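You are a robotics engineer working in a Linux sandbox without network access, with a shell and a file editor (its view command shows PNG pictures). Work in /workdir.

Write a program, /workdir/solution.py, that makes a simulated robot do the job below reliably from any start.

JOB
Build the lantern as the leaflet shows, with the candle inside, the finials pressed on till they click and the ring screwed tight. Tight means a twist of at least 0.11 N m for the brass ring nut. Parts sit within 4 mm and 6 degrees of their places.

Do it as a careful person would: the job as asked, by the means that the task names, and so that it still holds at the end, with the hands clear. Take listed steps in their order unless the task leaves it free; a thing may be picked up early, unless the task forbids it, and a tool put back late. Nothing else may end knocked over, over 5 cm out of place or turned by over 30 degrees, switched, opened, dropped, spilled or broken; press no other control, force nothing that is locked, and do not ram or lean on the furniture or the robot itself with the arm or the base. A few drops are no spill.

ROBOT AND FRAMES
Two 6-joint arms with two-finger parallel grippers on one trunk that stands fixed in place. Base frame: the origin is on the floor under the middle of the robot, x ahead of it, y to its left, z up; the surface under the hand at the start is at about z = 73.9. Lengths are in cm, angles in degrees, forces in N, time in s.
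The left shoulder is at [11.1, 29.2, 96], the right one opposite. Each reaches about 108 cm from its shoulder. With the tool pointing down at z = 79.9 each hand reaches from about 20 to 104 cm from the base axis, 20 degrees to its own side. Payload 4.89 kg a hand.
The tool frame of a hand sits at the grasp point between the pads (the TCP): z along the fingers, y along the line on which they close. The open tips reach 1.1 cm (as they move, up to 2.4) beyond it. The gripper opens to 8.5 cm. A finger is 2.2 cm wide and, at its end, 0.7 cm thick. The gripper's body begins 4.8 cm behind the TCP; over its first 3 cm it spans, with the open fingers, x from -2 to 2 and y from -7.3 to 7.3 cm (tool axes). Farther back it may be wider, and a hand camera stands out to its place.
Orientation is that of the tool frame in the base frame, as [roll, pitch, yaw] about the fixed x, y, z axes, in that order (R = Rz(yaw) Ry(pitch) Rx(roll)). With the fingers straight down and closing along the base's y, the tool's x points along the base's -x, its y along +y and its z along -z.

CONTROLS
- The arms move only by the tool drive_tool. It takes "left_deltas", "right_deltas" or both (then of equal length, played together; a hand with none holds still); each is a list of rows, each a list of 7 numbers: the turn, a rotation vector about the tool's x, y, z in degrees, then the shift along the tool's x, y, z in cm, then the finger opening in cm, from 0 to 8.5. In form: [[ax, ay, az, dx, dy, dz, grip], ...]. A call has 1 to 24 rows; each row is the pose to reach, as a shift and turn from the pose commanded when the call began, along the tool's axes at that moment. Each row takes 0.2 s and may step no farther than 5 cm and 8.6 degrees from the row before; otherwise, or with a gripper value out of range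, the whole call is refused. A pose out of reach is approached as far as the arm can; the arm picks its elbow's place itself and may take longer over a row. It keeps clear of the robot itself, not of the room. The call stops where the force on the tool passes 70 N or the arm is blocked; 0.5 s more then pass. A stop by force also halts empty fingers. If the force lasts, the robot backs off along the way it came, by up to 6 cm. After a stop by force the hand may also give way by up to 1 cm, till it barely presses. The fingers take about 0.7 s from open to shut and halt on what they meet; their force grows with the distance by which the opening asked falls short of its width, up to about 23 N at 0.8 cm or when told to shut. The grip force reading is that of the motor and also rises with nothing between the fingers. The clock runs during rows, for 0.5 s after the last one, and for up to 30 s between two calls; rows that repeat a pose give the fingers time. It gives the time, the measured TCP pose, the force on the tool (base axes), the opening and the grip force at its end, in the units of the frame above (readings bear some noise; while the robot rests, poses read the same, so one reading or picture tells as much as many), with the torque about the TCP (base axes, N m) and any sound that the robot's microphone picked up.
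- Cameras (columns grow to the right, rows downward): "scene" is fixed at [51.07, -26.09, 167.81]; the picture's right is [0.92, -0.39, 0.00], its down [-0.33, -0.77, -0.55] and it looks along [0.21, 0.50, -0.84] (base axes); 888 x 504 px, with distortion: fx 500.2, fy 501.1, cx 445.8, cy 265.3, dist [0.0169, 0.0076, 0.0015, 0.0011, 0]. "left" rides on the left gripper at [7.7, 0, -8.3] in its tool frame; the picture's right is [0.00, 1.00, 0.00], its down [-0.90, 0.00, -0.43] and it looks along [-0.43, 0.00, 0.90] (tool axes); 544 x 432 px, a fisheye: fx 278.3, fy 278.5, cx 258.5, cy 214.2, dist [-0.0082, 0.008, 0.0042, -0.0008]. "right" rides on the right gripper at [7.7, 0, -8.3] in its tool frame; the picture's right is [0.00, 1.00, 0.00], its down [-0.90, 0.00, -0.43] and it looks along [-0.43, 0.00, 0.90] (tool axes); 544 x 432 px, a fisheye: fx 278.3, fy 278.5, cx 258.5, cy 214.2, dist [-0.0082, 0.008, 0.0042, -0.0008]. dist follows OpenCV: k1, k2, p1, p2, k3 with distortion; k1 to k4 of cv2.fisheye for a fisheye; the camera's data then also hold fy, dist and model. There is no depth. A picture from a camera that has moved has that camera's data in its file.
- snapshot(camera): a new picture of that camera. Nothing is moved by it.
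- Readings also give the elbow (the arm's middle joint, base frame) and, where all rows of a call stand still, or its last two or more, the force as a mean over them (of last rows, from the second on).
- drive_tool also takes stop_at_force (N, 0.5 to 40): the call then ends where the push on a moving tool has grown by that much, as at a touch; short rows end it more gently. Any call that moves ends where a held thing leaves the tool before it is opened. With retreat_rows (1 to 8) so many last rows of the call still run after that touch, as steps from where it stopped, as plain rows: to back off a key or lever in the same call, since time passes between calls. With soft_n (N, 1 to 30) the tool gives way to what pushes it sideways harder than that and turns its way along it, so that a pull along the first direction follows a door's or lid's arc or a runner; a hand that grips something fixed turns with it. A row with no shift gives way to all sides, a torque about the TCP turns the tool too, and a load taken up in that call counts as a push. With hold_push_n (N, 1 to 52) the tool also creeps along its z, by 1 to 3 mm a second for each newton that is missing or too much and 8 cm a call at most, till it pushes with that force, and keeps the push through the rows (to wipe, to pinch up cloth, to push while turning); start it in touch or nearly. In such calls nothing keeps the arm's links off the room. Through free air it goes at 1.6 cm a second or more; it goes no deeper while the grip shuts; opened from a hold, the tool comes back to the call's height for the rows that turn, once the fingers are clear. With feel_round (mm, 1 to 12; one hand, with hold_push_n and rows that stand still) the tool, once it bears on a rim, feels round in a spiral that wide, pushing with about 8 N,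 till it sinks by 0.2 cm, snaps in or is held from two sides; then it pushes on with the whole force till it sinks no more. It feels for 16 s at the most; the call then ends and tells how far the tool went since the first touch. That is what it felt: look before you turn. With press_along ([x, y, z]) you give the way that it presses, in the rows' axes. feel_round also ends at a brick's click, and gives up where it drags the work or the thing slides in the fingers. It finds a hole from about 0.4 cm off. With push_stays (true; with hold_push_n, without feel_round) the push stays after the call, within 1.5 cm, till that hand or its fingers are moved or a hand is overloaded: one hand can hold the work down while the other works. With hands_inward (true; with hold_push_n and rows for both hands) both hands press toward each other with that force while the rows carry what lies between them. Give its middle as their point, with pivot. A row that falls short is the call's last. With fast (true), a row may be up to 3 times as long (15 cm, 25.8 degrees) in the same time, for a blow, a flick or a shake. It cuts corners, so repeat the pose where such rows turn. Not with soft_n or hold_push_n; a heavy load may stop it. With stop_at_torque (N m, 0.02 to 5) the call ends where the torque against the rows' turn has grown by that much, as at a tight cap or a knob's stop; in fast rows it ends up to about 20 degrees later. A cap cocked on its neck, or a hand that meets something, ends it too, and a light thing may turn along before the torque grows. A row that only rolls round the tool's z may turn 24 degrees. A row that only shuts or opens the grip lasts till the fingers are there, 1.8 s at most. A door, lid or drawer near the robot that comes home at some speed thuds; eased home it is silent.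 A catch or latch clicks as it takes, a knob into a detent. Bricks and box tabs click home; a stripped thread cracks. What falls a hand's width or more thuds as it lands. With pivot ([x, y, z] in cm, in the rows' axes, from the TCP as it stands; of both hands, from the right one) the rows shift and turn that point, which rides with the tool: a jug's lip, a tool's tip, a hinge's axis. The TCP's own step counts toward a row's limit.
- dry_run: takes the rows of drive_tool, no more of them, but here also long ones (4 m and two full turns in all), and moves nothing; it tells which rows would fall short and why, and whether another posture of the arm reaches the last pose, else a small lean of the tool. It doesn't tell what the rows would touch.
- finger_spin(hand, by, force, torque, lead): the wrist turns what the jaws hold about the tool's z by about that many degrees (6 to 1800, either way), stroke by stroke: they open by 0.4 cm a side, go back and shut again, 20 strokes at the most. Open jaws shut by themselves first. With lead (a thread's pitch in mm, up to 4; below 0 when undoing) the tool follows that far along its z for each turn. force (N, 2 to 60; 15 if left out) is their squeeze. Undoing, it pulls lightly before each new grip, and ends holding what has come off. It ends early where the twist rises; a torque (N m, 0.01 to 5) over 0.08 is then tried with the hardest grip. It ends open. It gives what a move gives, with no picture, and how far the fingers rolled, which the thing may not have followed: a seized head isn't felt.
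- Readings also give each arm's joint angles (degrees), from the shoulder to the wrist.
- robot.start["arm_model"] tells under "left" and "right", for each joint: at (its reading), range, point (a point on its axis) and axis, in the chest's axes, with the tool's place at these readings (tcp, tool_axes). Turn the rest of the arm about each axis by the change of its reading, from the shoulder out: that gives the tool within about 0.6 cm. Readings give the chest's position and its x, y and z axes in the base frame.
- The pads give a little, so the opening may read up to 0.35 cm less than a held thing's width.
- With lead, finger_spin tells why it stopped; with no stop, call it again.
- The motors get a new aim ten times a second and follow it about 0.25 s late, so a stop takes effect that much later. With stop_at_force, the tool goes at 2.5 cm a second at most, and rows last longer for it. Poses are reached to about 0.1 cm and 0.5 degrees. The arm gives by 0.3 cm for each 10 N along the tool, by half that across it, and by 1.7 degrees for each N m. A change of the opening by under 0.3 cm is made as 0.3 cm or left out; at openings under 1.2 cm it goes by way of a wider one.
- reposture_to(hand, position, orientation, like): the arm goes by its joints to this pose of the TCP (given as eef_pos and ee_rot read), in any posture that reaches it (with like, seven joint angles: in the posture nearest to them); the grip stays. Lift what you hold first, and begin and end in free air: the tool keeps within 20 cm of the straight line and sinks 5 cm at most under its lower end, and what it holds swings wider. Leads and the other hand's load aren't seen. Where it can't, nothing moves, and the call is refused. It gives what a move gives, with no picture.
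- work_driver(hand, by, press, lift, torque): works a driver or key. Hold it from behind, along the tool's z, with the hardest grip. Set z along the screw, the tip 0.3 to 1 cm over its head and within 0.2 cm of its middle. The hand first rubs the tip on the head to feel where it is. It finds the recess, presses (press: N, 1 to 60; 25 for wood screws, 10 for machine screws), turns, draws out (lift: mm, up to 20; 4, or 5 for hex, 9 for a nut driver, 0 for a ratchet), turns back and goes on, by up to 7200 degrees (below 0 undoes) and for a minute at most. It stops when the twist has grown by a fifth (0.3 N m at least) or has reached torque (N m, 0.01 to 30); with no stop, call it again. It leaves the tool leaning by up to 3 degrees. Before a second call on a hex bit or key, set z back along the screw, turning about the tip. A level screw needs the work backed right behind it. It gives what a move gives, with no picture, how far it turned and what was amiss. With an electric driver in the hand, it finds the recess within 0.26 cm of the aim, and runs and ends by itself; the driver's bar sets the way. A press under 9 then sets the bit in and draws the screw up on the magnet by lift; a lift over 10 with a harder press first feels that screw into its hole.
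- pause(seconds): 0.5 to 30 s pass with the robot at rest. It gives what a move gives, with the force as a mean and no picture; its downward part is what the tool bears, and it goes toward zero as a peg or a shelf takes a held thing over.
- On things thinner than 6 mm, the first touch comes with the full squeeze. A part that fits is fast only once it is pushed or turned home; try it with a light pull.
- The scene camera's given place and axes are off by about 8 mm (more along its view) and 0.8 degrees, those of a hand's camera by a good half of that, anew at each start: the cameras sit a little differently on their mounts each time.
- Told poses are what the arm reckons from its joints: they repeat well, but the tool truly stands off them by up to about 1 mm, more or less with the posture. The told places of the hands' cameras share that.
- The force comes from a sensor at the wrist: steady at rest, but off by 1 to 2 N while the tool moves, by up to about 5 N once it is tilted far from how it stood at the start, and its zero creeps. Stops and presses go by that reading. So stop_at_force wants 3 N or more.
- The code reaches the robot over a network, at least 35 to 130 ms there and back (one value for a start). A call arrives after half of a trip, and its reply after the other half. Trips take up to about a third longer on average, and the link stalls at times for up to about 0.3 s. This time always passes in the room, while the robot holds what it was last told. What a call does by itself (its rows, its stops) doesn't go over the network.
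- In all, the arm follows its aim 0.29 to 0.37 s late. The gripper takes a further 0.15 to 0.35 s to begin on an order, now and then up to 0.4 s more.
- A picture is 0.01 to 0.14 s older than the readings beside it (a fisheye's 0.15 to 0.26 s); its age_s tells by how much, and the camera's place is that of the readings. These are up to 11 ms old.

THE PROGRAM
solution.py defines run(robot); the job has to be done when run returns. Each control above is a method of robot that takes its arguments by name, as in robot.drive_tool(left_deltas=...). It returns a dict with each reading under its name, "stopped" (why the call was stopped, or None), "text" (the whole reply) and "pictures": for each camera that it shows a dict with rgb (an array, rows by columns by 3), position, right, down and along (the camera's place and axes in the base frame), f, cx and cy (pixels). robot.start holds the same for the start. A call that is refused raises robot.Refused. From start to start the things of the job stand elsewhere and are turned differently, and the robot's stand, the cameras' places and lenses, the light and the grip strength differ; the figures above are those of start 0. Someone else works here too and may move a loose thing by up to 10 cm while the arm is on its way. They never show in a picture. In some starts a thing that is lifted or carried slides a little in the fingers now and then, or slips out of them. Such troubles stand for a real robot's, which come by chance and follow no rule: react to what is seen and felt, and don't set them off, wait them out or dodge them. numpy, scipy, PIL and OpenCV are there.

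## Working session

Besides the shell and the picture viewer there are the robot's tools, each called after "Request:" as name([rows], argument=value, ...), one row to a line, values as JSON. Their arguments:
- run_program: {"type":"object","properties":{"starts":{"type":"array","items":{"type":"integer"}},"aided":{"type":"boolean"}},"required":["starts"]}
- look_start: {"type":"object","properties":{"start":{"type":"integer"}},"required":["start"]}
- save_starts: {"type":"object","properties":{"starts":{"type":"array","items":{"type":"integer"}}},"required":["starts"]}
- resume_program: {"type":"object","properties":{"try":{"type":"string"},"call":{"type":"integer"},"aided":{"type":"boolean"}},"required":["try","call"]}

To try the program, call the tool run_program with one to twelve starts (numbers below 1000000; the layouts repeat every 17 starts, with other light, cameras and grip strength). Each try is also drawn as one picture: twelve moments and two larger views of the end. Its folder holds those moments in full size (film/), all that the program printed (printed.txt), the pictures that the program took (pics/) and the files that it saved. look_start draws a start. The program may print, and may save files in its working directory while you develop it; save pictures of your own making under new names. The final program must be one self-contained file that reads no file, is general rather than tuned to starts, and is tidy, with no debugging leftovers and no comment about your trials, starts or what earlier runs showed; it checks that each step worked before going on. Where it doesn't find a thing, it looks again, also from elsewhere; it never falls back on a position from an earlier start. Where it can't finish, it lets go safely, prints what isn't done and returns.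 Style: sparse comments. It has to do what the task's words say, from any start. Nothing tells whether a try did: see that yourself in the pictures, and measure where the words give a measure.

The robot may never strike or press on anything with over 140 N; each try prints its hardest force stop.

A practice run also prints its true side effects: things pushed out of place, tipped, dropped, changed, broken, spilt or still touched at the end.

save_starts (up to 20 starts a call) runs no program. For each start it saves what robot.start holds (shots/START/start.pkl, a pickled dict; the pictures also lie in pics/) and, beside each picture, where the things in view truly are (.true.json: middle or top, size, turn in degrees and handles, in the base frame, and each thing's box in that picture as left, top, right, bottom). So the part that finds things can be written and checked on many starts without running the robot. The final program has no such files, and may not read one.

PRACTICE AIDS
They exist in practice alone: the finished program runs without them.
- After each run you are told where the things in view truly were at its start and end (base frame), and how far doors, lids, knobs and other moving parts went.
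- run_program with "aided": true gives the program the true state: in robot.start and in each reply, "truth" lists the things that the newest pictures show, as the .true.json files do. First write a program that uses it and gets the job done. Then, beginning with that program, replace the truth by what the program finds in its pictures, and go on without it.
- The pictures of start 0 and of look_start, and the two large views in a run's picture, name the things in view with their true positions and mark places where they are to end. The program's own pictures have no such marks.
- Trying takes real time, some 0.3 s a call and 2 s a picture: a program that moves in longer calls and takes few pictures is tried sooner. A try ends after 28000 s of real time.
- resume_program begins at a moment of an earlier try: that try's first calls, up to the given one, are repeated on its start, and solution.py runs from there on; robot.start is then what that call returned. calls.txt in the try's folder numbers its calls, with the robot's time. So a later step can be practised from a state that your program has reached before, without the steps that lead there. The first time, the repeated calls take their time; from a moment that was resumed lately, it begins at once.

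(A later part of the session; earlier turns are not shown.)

View /workdir/v/a.png

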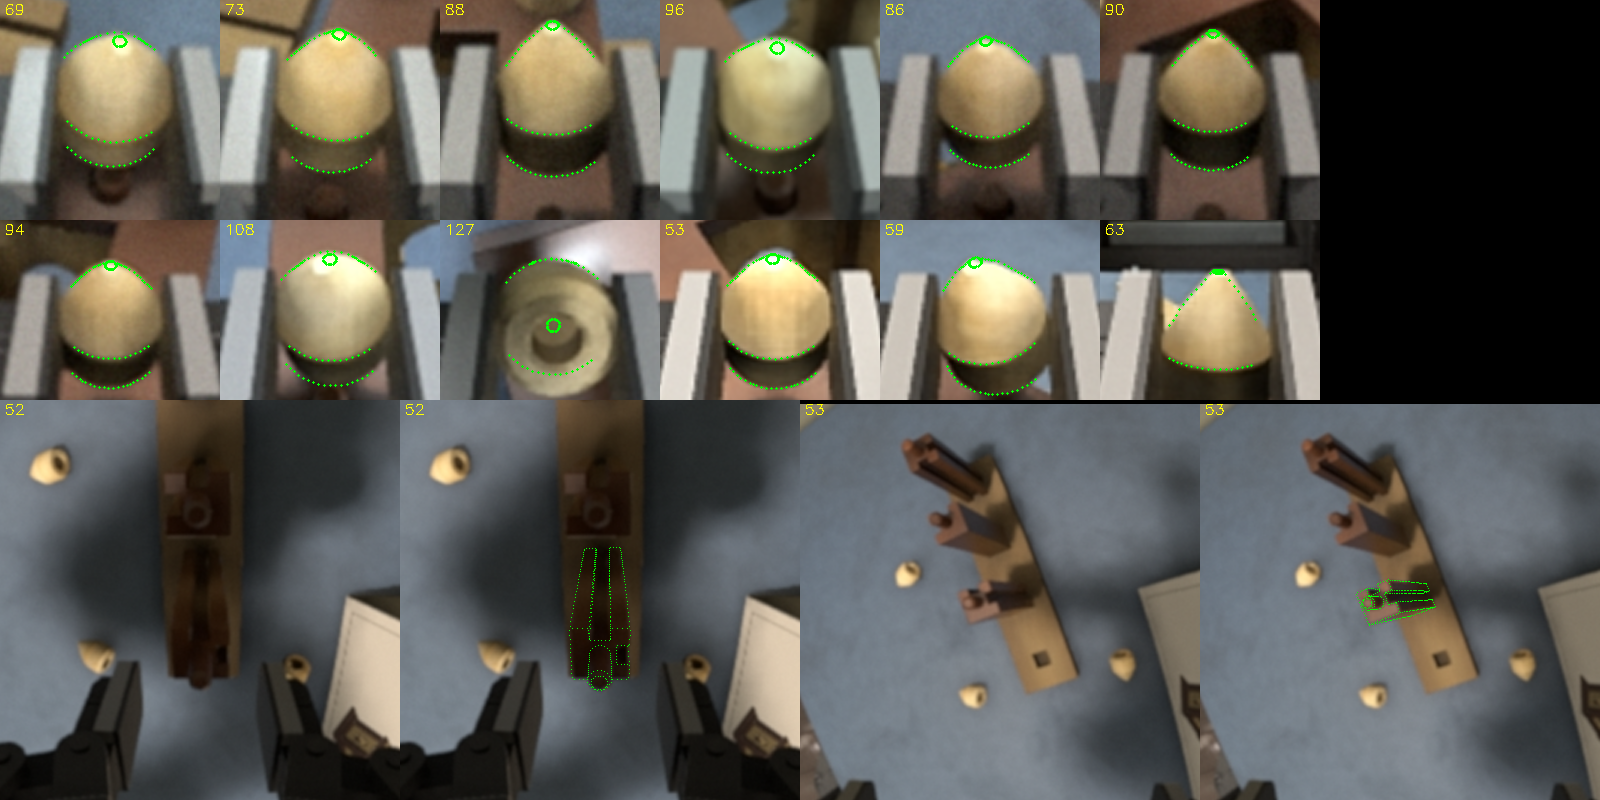

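```bash
cd /workdir && wc -l src/*.py && cat src/a_geometry.py src/b_arm.py src/c_parts.py
```

```text
  241 src/a_geometry.py
  145 src/b_arm.py
   89 src/c_parts.py
  238 src/d_vision.py
  196 src/e_chart.py
   94 src/f_plan.py
  245 src/g_moves.py
  232 src/h_scout.py
  311 src/i_build.py
 1791 total
"""Builds the keyhole lantern. Lengths are in cm, angles in degrees, poses are 4x4 matrices."""
import collections
import contextlib
import functools
import itertools

import cv2
import numpy as np
from scipy import ndimage
from scipy.sparse.csgraph import dijkstra
from scipy.spatial import ConvexHull
from scipy.spatial.transform import Rotation

HANDS = ("left", "right")
UP = np.array([0.0, 0.0, 1.0])
DOWN = np.diag([-1.0, 1.0, -1.0, 1.0])


class Failed(Exception):
    """A step did not work."""


# ---------------------------------------------------------------- geometry

def norm(v):
    return np.linalg.norm(v, axis=-1)


def unit(v):
    v = np.asarray(v, float)
    return v / np.maximum(norm(v), 1e-9)[..., None]


def shift(x=0.0, y=0.0, z=0.0):
    T = np.eye(4)
    T[:3, 3] = x, y, z
    return T


def turn(x=0.0, y=0.0, z=0.0):
    T = np.eye(4)
    T[:3, :3] = cv2.Rodrigues(np.radians([x, y, z]))[0]
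    return T


def turns(axis, degrees):
    """A stack of turns about x, y or z."""
    a, i, j = np.radians(degrees), (axis + 1) % 3, (axis + 2) % 3
    T = np.tile(np.eye(4), np.shape(a) + (1, 1))
    T[..., i, i], T[..., i, j], T[..., j, i], T[..., j, j] = np.cos(a), -np.sin(a), np.sin(a), np.cos(a)
    return T


def turn_of(T):
    return Rotation.from_matrix(T[:3, :3]).as_rotvec(degrees=True)


def inv(T):
    out = np.eye(4)
    out[:3, :3] = T[:3, :3].T
    out[:3, 3] = -T[:3, 3] @ T[:3, :3]
    return out


def apply(T, points):
    return np.asarray(points, float) @ T[:3, :3].T + T[:3, 3]


def placed(T, position):
    out = T.copy()
    out[:3, 3] = position
    return out


def bearing(v):
    return np.degrees(np.arctan2(v[1], v[0]))


def angle(a, b):
    return np.degrees(np.arccos(np.clip((unit(a) * unit(b)).sum(-1), -1, 1)))


def wrap(a, period=360.0):
    return (a + period / 2) % period - period / 2


def gap(A, B):
    """Distance and angle between two poses."""
    cosine = ((A[..., :3, :3] * B[..., :3, :3]).sum((-1, -2)) - 1) / 2
    return norm(A[..., :3, 3] - B[..., :3, 3]), np.degrees(np.arccos(np.clip(cosine, -1, 1)))


def between(A, B, step, swing):
    """Poses on the straight way from A (left out) to B."""
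    move, spin = B[:3, 3] - A[:3, 3], turn_of(inv(A) @ B)
    n = int(np.ceil(max(norm(move) / step, norm(spin) / swing, 1)))
    return [placed(A @ turn(*spin * k / n), A[:3, 3] + move * k / n) for k in range(1, n + 1)]


def block(x, y, z):
    """Corners of a box; each side is a (low, high) pair or a half width."""
    return np.array(list(itertools.product(*[s if np.ndim(s) else (-s, s) for s in (x, y, z)])), float)


def lathe(*profile, sides=32):
    a = np.arange(sides) * 2 * np.pi / sides
    return np.vstack([np.c_[r * np.cos(a), r * np.sin(a), np.full(sides, z)] for r, z in profile])


def slab(outline, half):
    """A plate in the x-z plane from the right half of its outline."""
    return np.array([(s * x, y, z) for x, z in outline for s in (-1, 1) for y in (-half, half)], float)


class Boxes:
    """Boxes, each with a rounded padding; poses may be stacked in front."""

    def __init__(self, poses, halves, pads):
        self.poses, self.halves, self.pads = poses, halves, pads

    @staticmethod
    def around(clouds, pad=0.0):
        low, high = np.array([c.min(0) for c in clouds]), np.array([c.max(0) for c in clouds])
        return Boxes(np.array([shift(*c) for c in (low + high) / 2]), (high - low) / 2, np.zeros(len(low)) + pad)

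    def at(self, T, pad=0.0):
        return Boxes(T[..., None, :, :] @ self.poses, self.halves, self.pads + pad)

    def __add__(self, other):
        return Boxes(np.concatenate([self.poses, other.poses], axis=-3),
                     np.vstack([self.halves, other.halves]), np.r_[self.pads, other.pads])

    def clearance(self, fixed, far=3.0):
        """For each entry of the stack, the room left to the fixed boxes."""
        axes, out = fixed.poses[:, :3, :3], np.full(len(self.poses), far)
        local = self.poses[..., :3, 3] @ np.hstack(axes) - np.einsum("mi,mij->mj", fixed.poses[:, :3, 3], axes).ravel()
        outside = np.maximum(abs(local.reshape(*local.shape[:2], len(axes), 3)) - fixed.halves, 0)
        bound = (norm(self.halves) + self.pads)[:, None] + fixed.pads + far
        n, i, j = np.nonzero(np.einsum("...i,...i", outside, outside) < bound ** 2)
        room = separation(self.poses[n, i], self.halves[i], fixed.poses[j], fixed.halves[j])
        np.minimum.at(out, n, room - self.pads[i] - fixed.pads[j])
        return out


def separation(A, a, B, b):
    """A close lower bound on the distances between pairs of boxes."""
    axes = A[:, :3, :3].transpose(0, 2, 1) @ B[:, :3, :3]
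    centre = near = np.einsum("ni,nij->nj", A[:, :3, 3] - B[:, :3, 3], B[:, :3, :3])
    for _ in range(3):
        inside = np.clip(np.einsum("nij,nj->ni", axes, np.clip(near, -b, b) - centre), -a, a)
        near = centre + np.einsum("ni,nij->nj", inside, axes)
    ways = [axes, axes * 0 + np.eye(3), (near - np.clip(near, -b, b))[:, None]] + [np.cross(axes, e) for e in np.eye(3)]
    ways = unit(np.concatenate(ways, axis=1) + 1e-7)
    spans = (abs(ways) * b[..., None, :]).sum(-1) + (abs(ways @ axes.transpose(0, 2, 1)) * a[..., None, :]).sum(-1)
    return (abs(np.einsum("nki,ni->nk", ways, centre)) - spans).max(1)


class Convex:
    def __init__(self, corners):
        self.hull = ConvexHull(corners)
        self.corners = self.hull.points[self.hull.vertices]
        first = np.unique(self.hull.equations.round(4) + 0.0, axis=0, return_index=True)[1]
        self.normals, self.offsets = self.hull.equations[first, :3], self.hull.equations[first, 3]
        self.low, self.high = self.corners.min(0), self.corners.max(0)
        self.centre, self.radius = (self.low + self.high) / 2, norm(self.high - self.low) / 2

    def distance(self, points):
        return (points @ self.normals.T + self.offsets).max(-1)

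    def crossing(self, eye, rays):
        """The stretch (0 to 1) of each ray that lies inside."""
        rate = rays @ self.normals.T + 1e-12
        t = -(self.normals @ eye + self.offsets) / rate
        return np.where(rate < 0, t, 0).max(1, initial=0), np.where(rate > 0, t, 1).min(1, initial=1)

    def edges(self):
        hull = self.hull
        for i, (face, others) in enumerate(zip(hull.simplices, hull.neighbors)):
            for k, j in enumerate(others):
                m, n = hull.equations[i, :3], hull.equations[j, :3]
                if i < j and m @ n < 0.99999:
                    yield hull.points[face[k - 1]], hull.points[face[k - 2]], m, n


class Shape:
    """Convex solids less convex cuts."""

    def __init__(self, solids, cuts=()):
        self.solids, self.cuts = [Convex(c) for c in solids], [Convex(c) for c in cuts]
        self.corners = np.vstack([s.corners for s in self.solids])
        low, high = self.corners.min(0), self.corners.max(0)
        self.centre, self.radius = (low + high) / 2, norm(high - low) / 2
        self.boxes = Boxes.around([s.corners for s in self.solids] if len(solids) < 12 else [self.corners])

    def distance(self, points):
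        d = np.min([s.distance(points) for s in self.solids], axis=0)
        return np.max([d] + [-c.distance(points) for c in self.cuts], axis=0)

    def hides(self, eye, points):
        rays = points - eye
        length, hidden = norm(rays), np.zeros(len(points), bool)

        def passing(body):
            along = np.clip(rays @ (body.centre - eye) / length ** 2, 0, 1)
            return norm(eye + rays * along[:, None] - body.centre) < body.radius

        for solid in self.solids if passing(self).any() else ():
            near = np.flatnonzero(~hidden & passing(solid))
            if len(near):
                enter, leave = solid.crossing(eye, rays[near])
                inside = leave - enter
                for cut in self.cuts:
                    a, b = cut.crossing(eye, rays[near])
                    inside -= np.maximum(np.minimum(b, leave) - np.maximum(a, enter), 0)
                hidden[near] = inside * length[near] > 0.04
        return hidden

    def edge_samples(self):
        rows = []
        for piece in self.solids + self.cuts:
            for a, b, m, n in piece.edges():
                length = norm(b - a)
                count = int(np.ceil(length / np.clip(length / 12, 0.15, 0.4)))
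                rows += [(a + (b - a) * (k + 0.5) / count, (b - a) / count, m, n) for k in range(count)]
        points, steps, m, n = map(np.array, zip(*rows))
        a = (np.arange(36)[:, None, None] + 0.37) * np.pi / 18
        around = points + 0.02 * (np.cos(a) * m + np.sin(a) * np.cross(unit(steps), m))
        filled = np.mean([self.distance(ring) < 0 for ring in around], axis=0)
        sharp = (m * n).sum(1) < 0.885
        keep = (filled > 0.1) & (filled < 0.9) & np.where(sharp, abs(filled - 0.5) > 0.07, filled < 0.55)
        return points[keep], steps[keep], m[keep], n[keep], sharp[keep]

    def outline(self, eye):
        """Points and steps along the creases and contours that show from the eye, the solid to their right."""
        points, steps, m, n, sharp = self.edge_samples
        rays = points - eye
        use = np.flatnonzero(sharp | ((rays * m).sum(1) * (rays * n).sum(1) < 0))
        use = use[~self.hides(eye, points[use])]
        sense = np.where((np.cross(steps[use], rays[use]) * (m + n)[use]).sum(1) > 0, 1, -1)
        return points[use], steps[use] * sense[:, None]


# ---------------------------------------------------------------- the robot's build

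MIRROR = {"left": np.diag([1.0, -1.0, 1.0, 1.0]), "right": np.eye(4)}
SHOULDER = np.array([6.0, -42.0, 96.0])
UPPER_ARM, FOREARM, WRIST, WRIST_OFFSET, HAND_LENGTH = 42.5, 39.2, 10.0, 13.4, 24.2
JOINT_LOW = np.array([-100, -50, 14, -55, 17, -171])
JOINT_HIGH = np.array([100, 108, 124, 255, 163, 171])
WIDE_OPEN = 8.5
LINKS = (Boxes.around([block(0, (13.8, 13.8), (8, UPPER_ARM))], 6.5),
         Boxes.around([block(0, (-0.5, 15.5), 0), block(0, (0.7, 0.7), (0, FOREARM))], (7.0, 5.5)),
         Boxes.around([block(1.3, (-3, 6), 1.3), block(1.3, (12.1, 14.7), 3.3)], 4.0))
HAND_BODY = (Boxes.around([block(1.3, 1.3, (-28, -11)), block((-5.6, -3), 1.7, (-12.2, -8.3)),
                           block((3, 7.5), 0.6, (-12.6, -9.8))], (3.7, 0.5, 0.5))
             + Boxes.around([block(1.35, 1.35, 1.35)], 0.6).at(shift(8.07, 0, -10.03) @ turn(y=-25.5)))


def joints_for(hand, poses):
    """Joint angles for a stack of tool poses; nan where the arm can't take the pose."""
    T = MIRROR[hand] @ poses @ MIRROR[hand]
    wrist = T[..., :3, 3] - HAND_LENGTH * T[..., :3, 2] - SHOULDER
    with np.errstate(invalid="ignore"):
        out = np.sqrt(norm(wrist[..., :2]) ** 2 - WRIST_OFFSET ** 2)
        pan = np.arctan2(wrist[..., 1], wrist[..., 0]) - np.arctan2(WRIST_OFFSET, out)
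        M = turns(2, -np.degrees(pan)) @ T @ DOWN
        pitch, sway = np.arctan2(M[..., 0, 2], M[..., 2, 2]), np.arcsin(M[..., 1, 2])
        out, high = out - WRIST * np.cos(pitch), wrist[..., 2] + WRIST * np.sin(pitch)
        elbow = np.arccos((out ** 2 + high ** 2 - UPPER_ARM ** 2 - FOREARM ** 2) / (2 * UPPER_ARM * FOREARM))
    lift = np.arctan2(out, high) - np.arctan2(FOREARM * np.sin(elbow), UPPER_ARM + FOREARM * np.cos(elbow))
    q = np.degrees(np.stack([pan, lift, elbow, lift + elbow - pitch, np.pi / 2 + sway,
                             -np.arctan2(M[..., 1, 0], M[..., 1, 1])], axis=-1))
    return np.where(((q >= JOINT_LOW) & (q <= JOINT_HIGH)).all(-1, keepdims=True), q, np.nan)


def link_frames(hand, q):
    """Upper arm, forearm, wrist (as of a right arm, mirrored for the left) and tool."""
    upper = shift(*SHOULDER) @ turns(2, q[..., 0]) @ turns(1, q[..., 1])
    fore = upper @ shift(z=UPPER_ARM) @ turns(1, q[..., 2])
    wrist = fore @ shift(z=FOREARM) @ turns(1, 90 - q[..., 3])
    tool = (wrist @ (shift(0, WRIST_OFFSET, WRIST) @ turn(y=-90)) @ turns(0, 90 - q[..., 4]) @ turns(2, -q[..., 5])
            @ (DOWN @ shift(z=HAND_LENGTH) @ MIRROR[hand]))
    return [MIRROR[hand] @ frame for frame in (upper, fore, wrist, tool)]


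def tool_at(hand, q):
    return link_frames(hand, q)[3]


def fingertip(opening):
    """How far the fingers reach beyond the TCP."""
    return np.interp(opening, (2.5, 3.8, 5.0, 7.0, 8.5), (2.4, 2.3, 2.13, 1.68, 1.1))


@functools.cache
def fingers(width, opening):
    """The room that the fingers take between two openings."""
    solids = [block(2.0, 3.8, (-9.3, -4.8))]
    for half, thick, back, front in ((1.1, 0.7, 0.6, 0.0), (1.1, 1.3, 3.9, 0.6), (1.4, 3.1, 5.3, 3.8)):
        swept = np.vstack([block(half, (w / 2, w / 2 + thick), (fingertip(w) - back, fingertip(w) - front))
                           for w in (width, opening)])
        solids += [swept, swept * [1, -1, 1]]
    knuckle = np.vstack([block(2.0, (1.0, 6.7 + opening / 10), (-9.3, -5.0))]
                        + [block(2.0, (w / 2 + 0.2, w / 2 + 3.3), (-5.0, fingertip(w) - 4.3)) for w in (width, opening)])
    return Shape(solids + [knuckle, knuckle * [1, -1, 1]])


def arm_boxes(hand, q):
    """The arm down to the hand's body, and the room between that body and its own forearm."""
    upper, fore, wrist, body = (boxes.at(frame) for boxes, frame in zip(LINKS + (HAND_BODY,), link_frames(hand, q)))
    room = np.min([separation(body.poses[:, k], body.halves[k], fore.poses[:, 1], fore.halves[1]) - body.pads[k]
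                   for k in (0, 3)], axis=0)
    return upper + fore + wrist + body, room - fore.pads[1]


class Dropped(Failed):
    """The held part left the fingers."""


class Arms:
    def __init__(self, robot):
        self.robot, self.reply = robot, robot.start
        self.grip = {hand: min(self.width(hand), WIDE_OPEN) for hand in HANDS}
        self.heard = ""

    def read(self, hand, name):
        return np.array(self.reply[f"{hand}_{name}"], float)

    def width(self, hand):
        return float(self.read(hand, "grip_width"))

    def joints(self, hand):
        return np.delete(self.read(hand, "joint angles"), 2)

    def tool(self, hand):
        roll, pitch, yaw = self.read(hand, "ee_rot")
        return shift(*self.read(hand, "eef_pos")) @ turn(z=yaw) @ turn(y=pitch) @ turn(x=roll)

    def call(self, control, **arguments):
        try:
            self.reply = getattr(self.robot, control)(**arguments)
        except self.robot.Refused as refusal:
            raise Failed(f"a move was refused: {refusal}") from None
        self.heard += str(self.reply.get("heard", ""))

    def drive(self, hand, poses, rest=0, **options):
        """Takes the tool through the poses; tells why it stopped early, if it did."""
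        poses = list(poses) + [poses[-1]] * rest
        size = int(np.ceil(len(poses) / np.ceil(len(poses) / 23)))
        for first in range(0, len(poses), size):
            here, part = self.tool(hand), poses[first:first + size]
            steps = [inv(here) @ T for T in between(here, part[0], 4.9, 8.5) + part[1:]]
            rows = [[*turn_of(T).tolist(), *T[:3, 3].tolist(), float(self.grip[hand])] for T in steps]
            self.call("drive_tool", **{f"{hand}_deltas": rows}, **options)
            stopped = self.reply["stopped"] or ""
            if "left the tool" in stopped:
                raise Dropped("a part slipped out of the fingers")
            if "blocked" in stopped or "limit" in stopped or any("out of reach" in key for key in self.reply):
                raise Failed(f"the {hand} arm did not get there: {stopped or 'out of reach'}")
            if stopped:
                return stopped
        return None

    def line(self, hand, goal, step=2.0, **options):
        return self.drive(hand, between(self.tool(hand), goal, step, 8.0), **options)

    def follow(self, hand, route, rest=0):
        """Goes by the joints from corner to corner of a route, easing at each."""
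        poses = []
        for a, b in zip(route, route[1:]):
            share = np.linspace(0, 1, 61)
            tools = tool_at(hand, a + share[:, None] * (b - a))
            length, swing = gap(tools[1:], tools[:-1])
            effort = np.r_[0, np.cumsum(np.maximum(length / 4.7, swing / 8.2))]
            if effort[-1] > 0.02:
                steps = np.cumsum([0.5] + [1] * int(effort[-1]) + [0.4, 0.1])
                share = np.interp(steps / steps[-1] * effort[-1], effort, share)
                poses += list(tool_at(hand, a + share[:, None] * (b - a)))
        if poses:
            self.drive(hand, poses, rest)

    def jaws(self, hand, opening):
        self.grip[hand] = opening
        self.drive(hand, [self.tool(hand)], rest=1)
        return self.width(hand)


# ---------------------------------------------------------------- the kit

QUARTERS = turns(2, np.arange(4) * 90.0)
HALVES = QUARTERS[::2]
ALL_ROUND = turns(2, np.arange(24) * 15.0)
AS_IS = QUARTERS[:1]


def four(corners):
    return [apply(T, corners) for T in QUARTERS]


def hoop(radius, wire, height, pieces=20):
    section = apply(shift(x=radius), lathe((wire, 0), sides=14))
    cuts = [apply(shift(z=height) @ turn(y=360 * k / pieces), section) for k in range(pieces + 1)]
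    return [np.vstack(pair) for pair in zip(cuts, cuts[1:])]


class Kind:
    """A sort of thing: its shape, the turns that leave it the same, how else it can lie and its seats on the base.

    It enters a seat from the height fit, and the hand brings it down to the height proud."""

    def __init__(self, name, colour, solids, cuts=(), twins=AS_IS, lying=(), seats=(), fit=0.0, proud=0.0):
        self.name, self.colour, self.shape = name, colour, Shape(solids, cuts)
        self.twins, self.seats, self.fit, self.proud = twins, list(seats), fit, proud
        self.rests = [shift(z=-apply(T, self.shape.corners)[:, 2].min()) @ T for T in (np.eye(4), *lying)]


BASE = Kind("base", "dark", [block(7.2, 7.2, (0, 1)), block(6.2, 6.2, (1, 2.4))],
            four(block(0.68, 0.68, (1, 2.4)) + [4.4, 4.4, 0]) + [lathe((2.04, 1), (2.04, 2.4))]
            + [apply(T @ shift(z=0.5) @ turn(z=90) @ turn(x=90), slab([(5, 7.2), (4.2, 6.5)], 0.5)) for T in HALVES],
            twins=QUARTERS)
CANDLE = Kind("candle", "white", [lathe((1.7, 0), (1.9, 0.2), (1.9, 3.8)),
                                  lathe((0.25, 3.8), (0.38, 4.4), (0.05, 5.6), sides=16)],
              twins=ALL_ROUND, lying=[turn(x=90)], seats=[shift(z=1.0)], fit=1.4)
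POST = Kind("post", "dark", [np.vstack([block(0.45, 0.45, (0, 0.2)), block(0.6, 0.6, (0.2, 1.3))]),
                             block(1.1, 1.1, (1.3, 12.5)), lathe((0.4, 12.5), (0.4, 14.25), (0.28, 14.4), sides=20)],
            [block((0.6, 1.1), 0.4, (1.3, 12.5)), block(0.4, (0.6, 1.1), (1.3, 12.5))],
            lying=turn(x=90) @ QUARTERS, seats=QUARTERS @ shift(-4.4, -4.4, 1.1), fit=1.3)
PANEL = Kind("panel", "pale", [slab([(3.5, 0), (3.7, 0.2), (3.7, 11)], 0.3)],
             [slab([(2.7, 11), (1.3, 9.8)], 0.3), slab([(1.45, 4.2), (1.75, 3.8), (1.3, 3.1), (0, 2.4)], 0.3),
              slab([(0, 7.9), (0.9, 7.5), (1.55, 6.8), (1.75, 5.8), (1.45, 4.2)], 0.3)],
             twins=HALVES, lying=[turn(x=90)], seats=QUARTERS @ shift(0, 4.4, 2.4), fit=11.2)
FRAME = Kind("top frame", "dark", [block(6, 6, (0, 1))],
             [block(2.93, 2.93, (0, 1))] + four(lathe((0.51, 0), (0.51, 1), sides=24) + [4.4, 4.4, 0]),
             twins=QUARTERS, seats=[shift(z=13.6)], fit=1.9)
FINIAL = Kind("finial", "pale", [lathe((0.99, 0), (1.05, 0.12), (1.05, 1.2), (0.61, 2.0), (0.1, 2.68))],
              [lathe((0.48, 0), (0.4, 1.0), sides=20)],
              twins=ALL_ROUND, lying=[turn(x=113.5), turn(x=90)], seats=QUARTERS @ shift(4.4, 4.4, 14.6), fit=0.9, proud=0.4)
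ROOF = Kind("roof", "pale", [block(2.8, 2.8, (0, 0.7)),
                             np.vstack([block(3.4, 3.4, (0.7, 1.2)), block(1.2, 1.2, (1.2, 3.6))]),
                             block(1.2, 1.2, (3.6, 5.1)), lathe((0.3, 5.1), (0.3, 6.1), sides=16)],
            twins=QUARTERS, lying=[turn(x=119.4)], seats=[shift(z=13.9)], fit=0.7)
RING = Kind("ring nut", "brass", [lathe((1.2, 0), (0.5, 1.8))] + hoop(1.4, 0.28, 2.9),
            twins=HALVES, lying=[turn(x=100.8)], seats=[shift(z=19.0)], fit=1.0, proud=0.87)
POST_RACK = Kind("post rack", "oak", [block(2.5, 11, (0, 1.8))], twins=HALVES,
                 seats=[shift(0, y, 0.5) for y in (-8.4, -2.8, 2.8, 8.4)])
PANEL_RACK = Kind("panel rack", "oak", [block(3, 9, (0, 2.6))], twins=HALVES,
                  seats=[shift(0, y, 0.6) for y in (-6.9, -2.3, 2.3, 6.9)])
LEAFLET = Kind("leaflet", "white", [apply(turn(y=29), block((0, 0.2), 21, (0, 29.7)))])
LEAFLET.shape.boxes = Boxes.around([block((0, 20), 21, (0, 30))], 0.7).at(turn(y=29))
# Logarithms of red over green and of green over blue, against the table's colour.
HUES = {"dark": (0.9, 0.65), "pale": (0.57, 1.0), "brass": (0.64, 1.35), "white": (0.34, 0.5)}
ROUND = (CANDLE, FINIAL, RING)
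RACKS = {POST_RACK: POST, PANEL_RACK: PANEL}
STEPS = (CANDLE, POST, PANEL, FRAME, FINIAL, ROOF, RING)


class Thing:
    def __init__(self, kind, pose):
        self.kind, self.pose = kind, pose

    @property
    def centre(self):
        return apply(self.pose, self.kind.shape.centre)

    @property
    def boxes(self):
        return self.kind.shape.boxes.at(self.pose)

    def distance(self, points):
        return self.kind.shape.distance(apply(inv(self.pose), points))

    def hides(self, eye, points):
        back = inv(self.pose)
        return self.kind.shape.hides(apply(back, eye), apply(back, points))
```

```bash
cd /workdir && cat src/i_build.py
```

```text
# ---------------------------------------------------------------- building

BEARERS = {PANEL: POST, FRAME: POST, FINIAL: FRAME, ROOF: FRAME, RING: ROOF}
PECKS = [radius * np.array([np.cos(a), np.sin(a)]) for radius, count in ((0, 2), (0.13, 4), (0.26, 8))
         for a in (np.arange(count) / count + 0.25) * 2 * np.pi]
TIGHT = 0.21  # N m
PITCH = 1.2  # mm


class Builder(Scout):
    def __init__(self, robot):
        super().__init__(robot)
        self.origin = self.grasp = None
        self.fastened = []

    def check_place(self, view, part):
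        """Measures a loose part from close by."""
        others = self.bench.near(part.centre, 15, part)
        if part.kind in RACKS.values() and part.pose[2, 2] > 0.8:
            play = Play([part], [0.3, 0.3, 0, 0.5, 0.5, 4], part.pose)
        else:
            play = sliding(part)
            fit([view], [part], [play], others, (10, 8, 5, 4), rough=True)
        merit, = fit([view], [part], [play], others, (5, 4, 3, 2))
        if merit < 0.3 or Spot([view], part.centre, others).shows_gone(part):
            raise Lost(f"the {part.kind.name} is not where it was")

    def check_grip(self, view, hand):
        """Measures how the part sits in the fingers, where it may have slid."""
        move, tool = self.load[hand], self.tool(hand)
        part, downs = move.part, -np.array([self.grasp[2, :3], tool[2, :3]])
        part.pose = tool @ inv(move.grip)
        others = self.bench.near(part.centre, 10, part)
        edges = Edges(view, part, others)

        def merit(slide):
            part.pose = tool @ shift(*slide @ downs) @ inv(move.grip)
            return support([edges]) - 0.1 * abs(slide).sum()

        steps = np.arange(-0.3, 1.3, 0.1)
        slide = max(np.array(list(itertools.product(steps, steps if angle(*downs) > 20 else [0]))), key=merit)
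        part.pose = tool @ shift(*slide @ downs) @ inv(move.grip)
        spread = [0.1, 0.06, 0.1] + ([5, 5, 5] if part.kind is FINIAL else [0.5, 1.5, 0.5])
        if fit([view], [part], [Play([part], spread, tool @ shift(z=1.8))], others, (6, 4, 3, 2))[0] < 0.25:
            raise Failed(f"the {part.kind.name} sits askew in the fingers")
        self.load[hand] = move._replace(grip=inv(part.pose) @ tool)

    def check_seat(self, view, seat):
        """Measures the lantern or rack and, by the parts that bear it, a seat in it."""
        group = min(self.bench.groups(), key=lambda group: group[0].distance(np.r_[seat.pose[:2, 3], group[0].centre[2]]))
        others = self.bench.near(seat.centre, 20)
        if max(fit([view], group, [Play(group + [seat], [0.5, 0.5, 0.05, 0, 0, 3])], others, (8, 5, 3, 2))) < 0.55:
            raise Lost(f"the {group[0].kind.name} is not where it was")
        bearers = [part for part in group if part.kind is BEARERS.get(seat.kind) and norm((part.centre - seat.centre)[:2]) < 7]
        if bearers:
            fit([view], bearers, [Play(bearers + [seat], [0.07, 0.07, 0, 0, 0, 0.7])], others, (3, 2))

    def holds(self, hand):
        return hand in self.load and self.width(hand) > 0.3

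    def rise(self, hand, height):
        """Goes straight up, gently at first, as far as the arm reaches."""
        poses = np.array([shift(z=z) @ self.tool(hand) for z in height * np.linspace(0, 1, 3 + int(height))[1:] ** 1.5])
        if len(poses := poses[np.isfinite(joints_for(hand, poses)[:, 0])]):
            self.drive(hand, poses)

    def lower(self, hand, target, depth, step, force):
        """Goes down toward a depth under the target till something bears; tells how far above the target that is."""
        self.line(hand, shift(z=-depth) @ target, step, stop_at_force=force)
        return self.tool(hand)[2, 3] - target[2, 3]

    def let_go(self, hand, opening, height=HOVER):
        self.jaws(hand, opening)
        self.load.pop(hand, None)
        self.rise(hand, height)

    def pick(self, move):
        """Takes the part, unless it lies so differently that the move has to be planned anew."""
        hand, part, hold = move.hand, move.part, move.hold
        part.pose = part.pose @ move.twin
        self.grip[hand] = hold.opening
        for _ in range(4):
            planned = part.pose @ move.grip
            self.go(hand, shift(z=HOVER) @ planned)
            self.check_place(self.snap(hand), part)
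            grasp = part.pose @ move.grip
            distance, swing = gap(planned, grasp)
            if distance < 0.5 and swing < 5:
                break
            q = joints_for(hand, np.array([grasp, shift(z=HOVER) @ grasp]))
            if Space(hand, self.bench.table, self.bench.clutter(part)).room(q, hold.boxes).min() < 0:
                return False
        self.line(hand, shift(z=HOVER - 1) @ grasp)
        self.line(hand, grasp, 0.5, rest=1, stop_at_force=6)
        if gap(self.tool(hand), grasp)[0] > 0.3 or abs(self.jaws(hand, 0) - hold.width) > 0.2 + min(hold.width / 6, 0.35):
            self.let_go(hand, hold.opening)
            raise Failed(f"the fingers missed the {part.kind.name}")
        self.load[hand], self.origin, self.grasp = move, part.pose, grasp
        self.rise(hand, HOVER)
        return True

    def put(self, move):
        hand, part, kind = move.hand, move.part, move.part.kind
        if move.seats and kind is RING:
            move = move._replace(goal=wound_back(hand, move.goal @ move.grip) @ inv(move.grip))
        self.go(hand, shift(z=kind.fit + 2.5 if move.seats else HOVER) @ move.goal @ move.grip)
        if not self.holds(hand):
            raise Dropped(f"the {kind.name} slipped out of the fingers")
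        if move.seats:
            self.insert(move, kind.fit - kind.proud)
            part.pose = shift(z=-kind.proud) @ part.pose
            if kind is RING:
                self.screw(hand, part)
        elif any(gap(slot, move.goal)[0] < 1 for slot in self.bench.free_slots(kind, part)):
            self.insert(move, 2.0 if kind is PANEL else kind.fit)
        else:
            drop = STANDING_DROP * (kind is RING and move.goal[2, 3] > self.bench.table.height + 1 and move.goal[2, 2] > 0.9)
            self.line(hand, shift(z=HOVER - 1.5) @ move.goal @ move.grip)
            self.lower(hand, move.goal @ move.grip, drop + 0.3, 0.3, 4)
            part.pose = shift(z=-drop) @ move.goal
        self.let_go(hand, move.hold.opening, 7)
        if move.seats:
            self.confirm(hand, part)

    def insert(self, move, entry):
        """Lowers the held part into a seat, trying around it where the part catches."""
        hand, kind = move.hand, move.part.kind
        seat, overshoot = Thing(kind, move.goal), 0.3 * (kind is not FINIAL)
        for offset in PECKS:
            view = self.snap(hand)
            self.check_grip(view, hand)
            self.check_seat(view, seat)
            target = seat.pose @ shift(*offset) @ self.load[hand].grip
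            self.line(hand, shift(z=entry + 0.9) @ target, 1.0, rest=1)
            short = self.lower(hand, target, min(overshoot, 2.3 - entry), 0.22, 4)
            for force in (7, 12):
                if 0.3 < short < entry - 0.45:
                    short = self.lower(hand, target, overshoot, 0.5, force)
            if short < np.clip(entry - 0.45, 0.3, 1.3):
                move.part.pose = seat.pose @ shift(*offset)
                return
            self.rise(hand, max(entry + 1.5 - short, 1))
        raise Failed(f"the {kind.name} does not go in")

    def confirm(self, hand, part):
        """Sees that the part has stayed in its seat."""
        views, others = [self.snap(hand)], self.bench.near(part.centre, 10, part)
        if not seated(views, part, others):
            views = self.circle(part.centre, 26, 3, upright=35)
            if not seated(views, part, others):
                raise Lost(f"the {part.kind.name} has not stayed in its seat")
        self.bench.built.append(part)

    def roll(self, hand, degrees, step, **options):
        steps = np.linspace(0, degrees, 2 + int(abs(degrees) / step))
        return self.drive(hand, self.tool(hand) @ turns(2, np.r_[steps[1] / 3, steps[1:]]), **options)

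    def screw(self, hand, ring):
        """Runs the held ring down its stud in half turns, pressing so that the lantern stays put."""
        start, slack = self.tool(hand), self.read(hand, "torque")[2]

        def rolled():
            return (turn_of(inv(start) @ self.tool(hand))[2] + 20) % 360 - 20

        def gets_tight():
            self.roll(hand, 2, 1, rest=2, hold_push_n=14)
            return self.read(hand, "torque")[2] - slack > TIGHT

        for _ in range(50):
            if rolled() > 175:
                regrip = placed(start @ turn(z=rolled() - 180), np.r_[start[:2, 3], self.tool(hand)[2, 3]])
                self.jaws(hand, 5.0)
                self.roll(hand, -180, 22)
                self.line(hand, regrip)
                slack = self.read(hand, "torque")[2]
                if abs(self.jaws(hand, 0) - self.load[hand].hold.width) > 0.3:
                    raise Lost("the ring has come off its stud")
            elif self.roll(hand, 180 - rolled(), 9, hold_push_n=10, stop_at_torque=0.07) and any(gets_tight() for _ in range(25)):
                break
        else:
            raise Failed("the ring does not get tight")
        if start[2, 3] - self.tool(hand)[2, 3] < RING.proud / 2:
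            self.call("finger_spin", hand=hand, by=-1800, lead=-PITCH)
            raise Failed("the ring went on askew")
        self.roll(hand, -4, 1, hold_push_n=3)  # back to the middle of the roof's play
        ring.pose = ring.pose @ turn(z=-rolled())
        self.fastened.append(ring)

    def press(self, finial):
        """Pushes a finial home with the end of a finger."""
        poses = aimed(leanings((0, 8, 16), 30, 15), [0, 0.35, fingertip(0)], apply(finial.pose, [0, 0, 2.7]))
        options = []
        for hand in HANDS:
            q, above = joints_for(hand, poses), joints_for(hand, shift(z=3) @ poses)
            cost = effort(above, self.joints(hand)) + strain(above) + angle(poses[:, :3, 2], -UP) + 3 * (hand in self.parked)
            best = Space(hand, self.bench.table, self.bench.clutter(finial)).best(q, cost, fingers(0, 0).boxes)
            options += [(cost[k], hand, k) for k in itertools.islice(best, 1)]
        if not options:
            raise Failed("a finial can't be reached from above")
        _, hand, best = min(options)
        self.grip[hand], self.heard, aim = 0, "", Thing(FINIAL, poses[best])
        self.go(hand, shift(z=3) @ aim.pose)
        self.check_seat(self.snap(hand), aim)
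        self.line(hand, shift(z=1.5) @ aim.pose)
        if self.lower(hand, aim.pose, 0.4, 0.2, 5) < 0.75:
            for force in (15, 26, 38, 50):
                if "snap" not in self.heard:
                    self.drive(hand, [self.tool(hand)], rest=5, hold_push_n=force)
        self.rise(hand, 3)
        if "snap" not in self.heard:
            raise Failed("a finial did not click")
        self.fastened.append(finial)

    def transfer(self, move):
        """Carries out a move; after a mishap it frees the hand and looks at what has changed."""
        hand, bench = move.hand, self.bench
        if np.isinf(move.cost):
            raise Failed(f"no grip reaches the {move.part.kind.name}")
        try:
            if self.pick(move):
                self.put(move)
        except Failed as trouble:
            print(f"Setback: {trouble}.")
            if not isinstance(trouble, (Lost, Dropped)):
                bench.shunned.append(move)
            place = self.tool(hand)[:3, 3]
            if self.holds(hand):
                with contextlib.suppress(Dropped):
                    self.put_back(hand)
            if hand in self.load:
                place = self.tool(hand)[:3, 3]
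                self.let_go(hand, move.hold.opening, 8)
            views = self.circle(np.r_[place[:2], bench.table.height + 2], 36, 4, upright=24)
            if move.part is not bench.base:
                bench.things.remove(move.part)
            track(bench, views)
            self.search(views, [move.part.kind])

    def put_back(self, hand):
        move = self.load[hand]
        self.rise(hand, 3)
        grip = move.grip if self.bench.free_slots(move.part.kind) else inv(self.origin) @ self.grasp
        self.put(move._replace(goal=self.origin, grip=grip, seats=False))

    def free_hands(self):
        for hand in HANDS:
            if self.holds(hand):
                with contextlib.suppress(Failed):
                    self.put_back(hand)
            if self.holds(hand):
                with contextlib.suppress(Failed):
                    self.lower(hand, self.tool(hand), self.tool(hand)[2, 3] - self.bench.table.height, 0.4, 4)
            if hand in self.load:
                self.let_go(hand, self.load[hand].hold.opening, 8)

    def undone(self):
        tasks = [f"{len(self.bench.seats(kind))} x {kind.name} to place" for kind in STEPS if self.bench.seats(kind)]
        return tasks + [f"a {part.kind.name} to fasten" for part in self.unfastened()]

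    def unfastened(self):
        return [part for part in self.bench.built if part.kind.proud and part not in self.fastened]

    def advance(self, site):
        """Does the next thing that is left to do."""
        bench = self.bench
        if self.unfastened():
            self.press(self.unfastened()[0])
        elif not bench.built and (move := bench.next_clearing(site)):
            self.transfer(move)
        else:
            self.transfer(bench.next_move(next(kind for kind in STEPS if bench.seats(kind))))

    def build(self):
        self.survey()
        site, patience = self.bench.best_site(), 100
        while self.undone() and patience > 0:
            patience -= 1
            try:
                self.advance(site)
            except Failed as trouble:
                print(f"Setback: {trouble}.")
                patience -= 8
                self.free_hands()
                self.review()
                if not self.bench.built:
                    site = self.bench.best_site()
        self.park(*HANDS)
        print("Not done:", self.undone())


def seated(views, part, others):
    probe = Thing(part.kind, part.pose)
    merit, = fit(views, [probe], [Play([probe], [0.15, 0.15, 0.15, 1, 1, 3])], others, (5, 3, 2))
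    distance, swing = gap(probe.pose, part.pose)
    return merit > 0.4 and distance < 0.45 and swing < 8


def wound_back(hand, tool):
    """The tool rolled back so far that the wrist has more than a half turn ahead."""
    rolls = tool @ turns(2, np.arange(0.0, 360, 5))
    q = joints_for(hand, rolls)[:, 5]
    return rolls[np.nanargmin(abs(q * np.sign(np.nanmedian(np.diff(q))) + 110))]


def run(robot):
    try:
        Builder(robot).build()
    except Failed as trouble:
        print(f"The lantern is not finished: {trouble}.")
```

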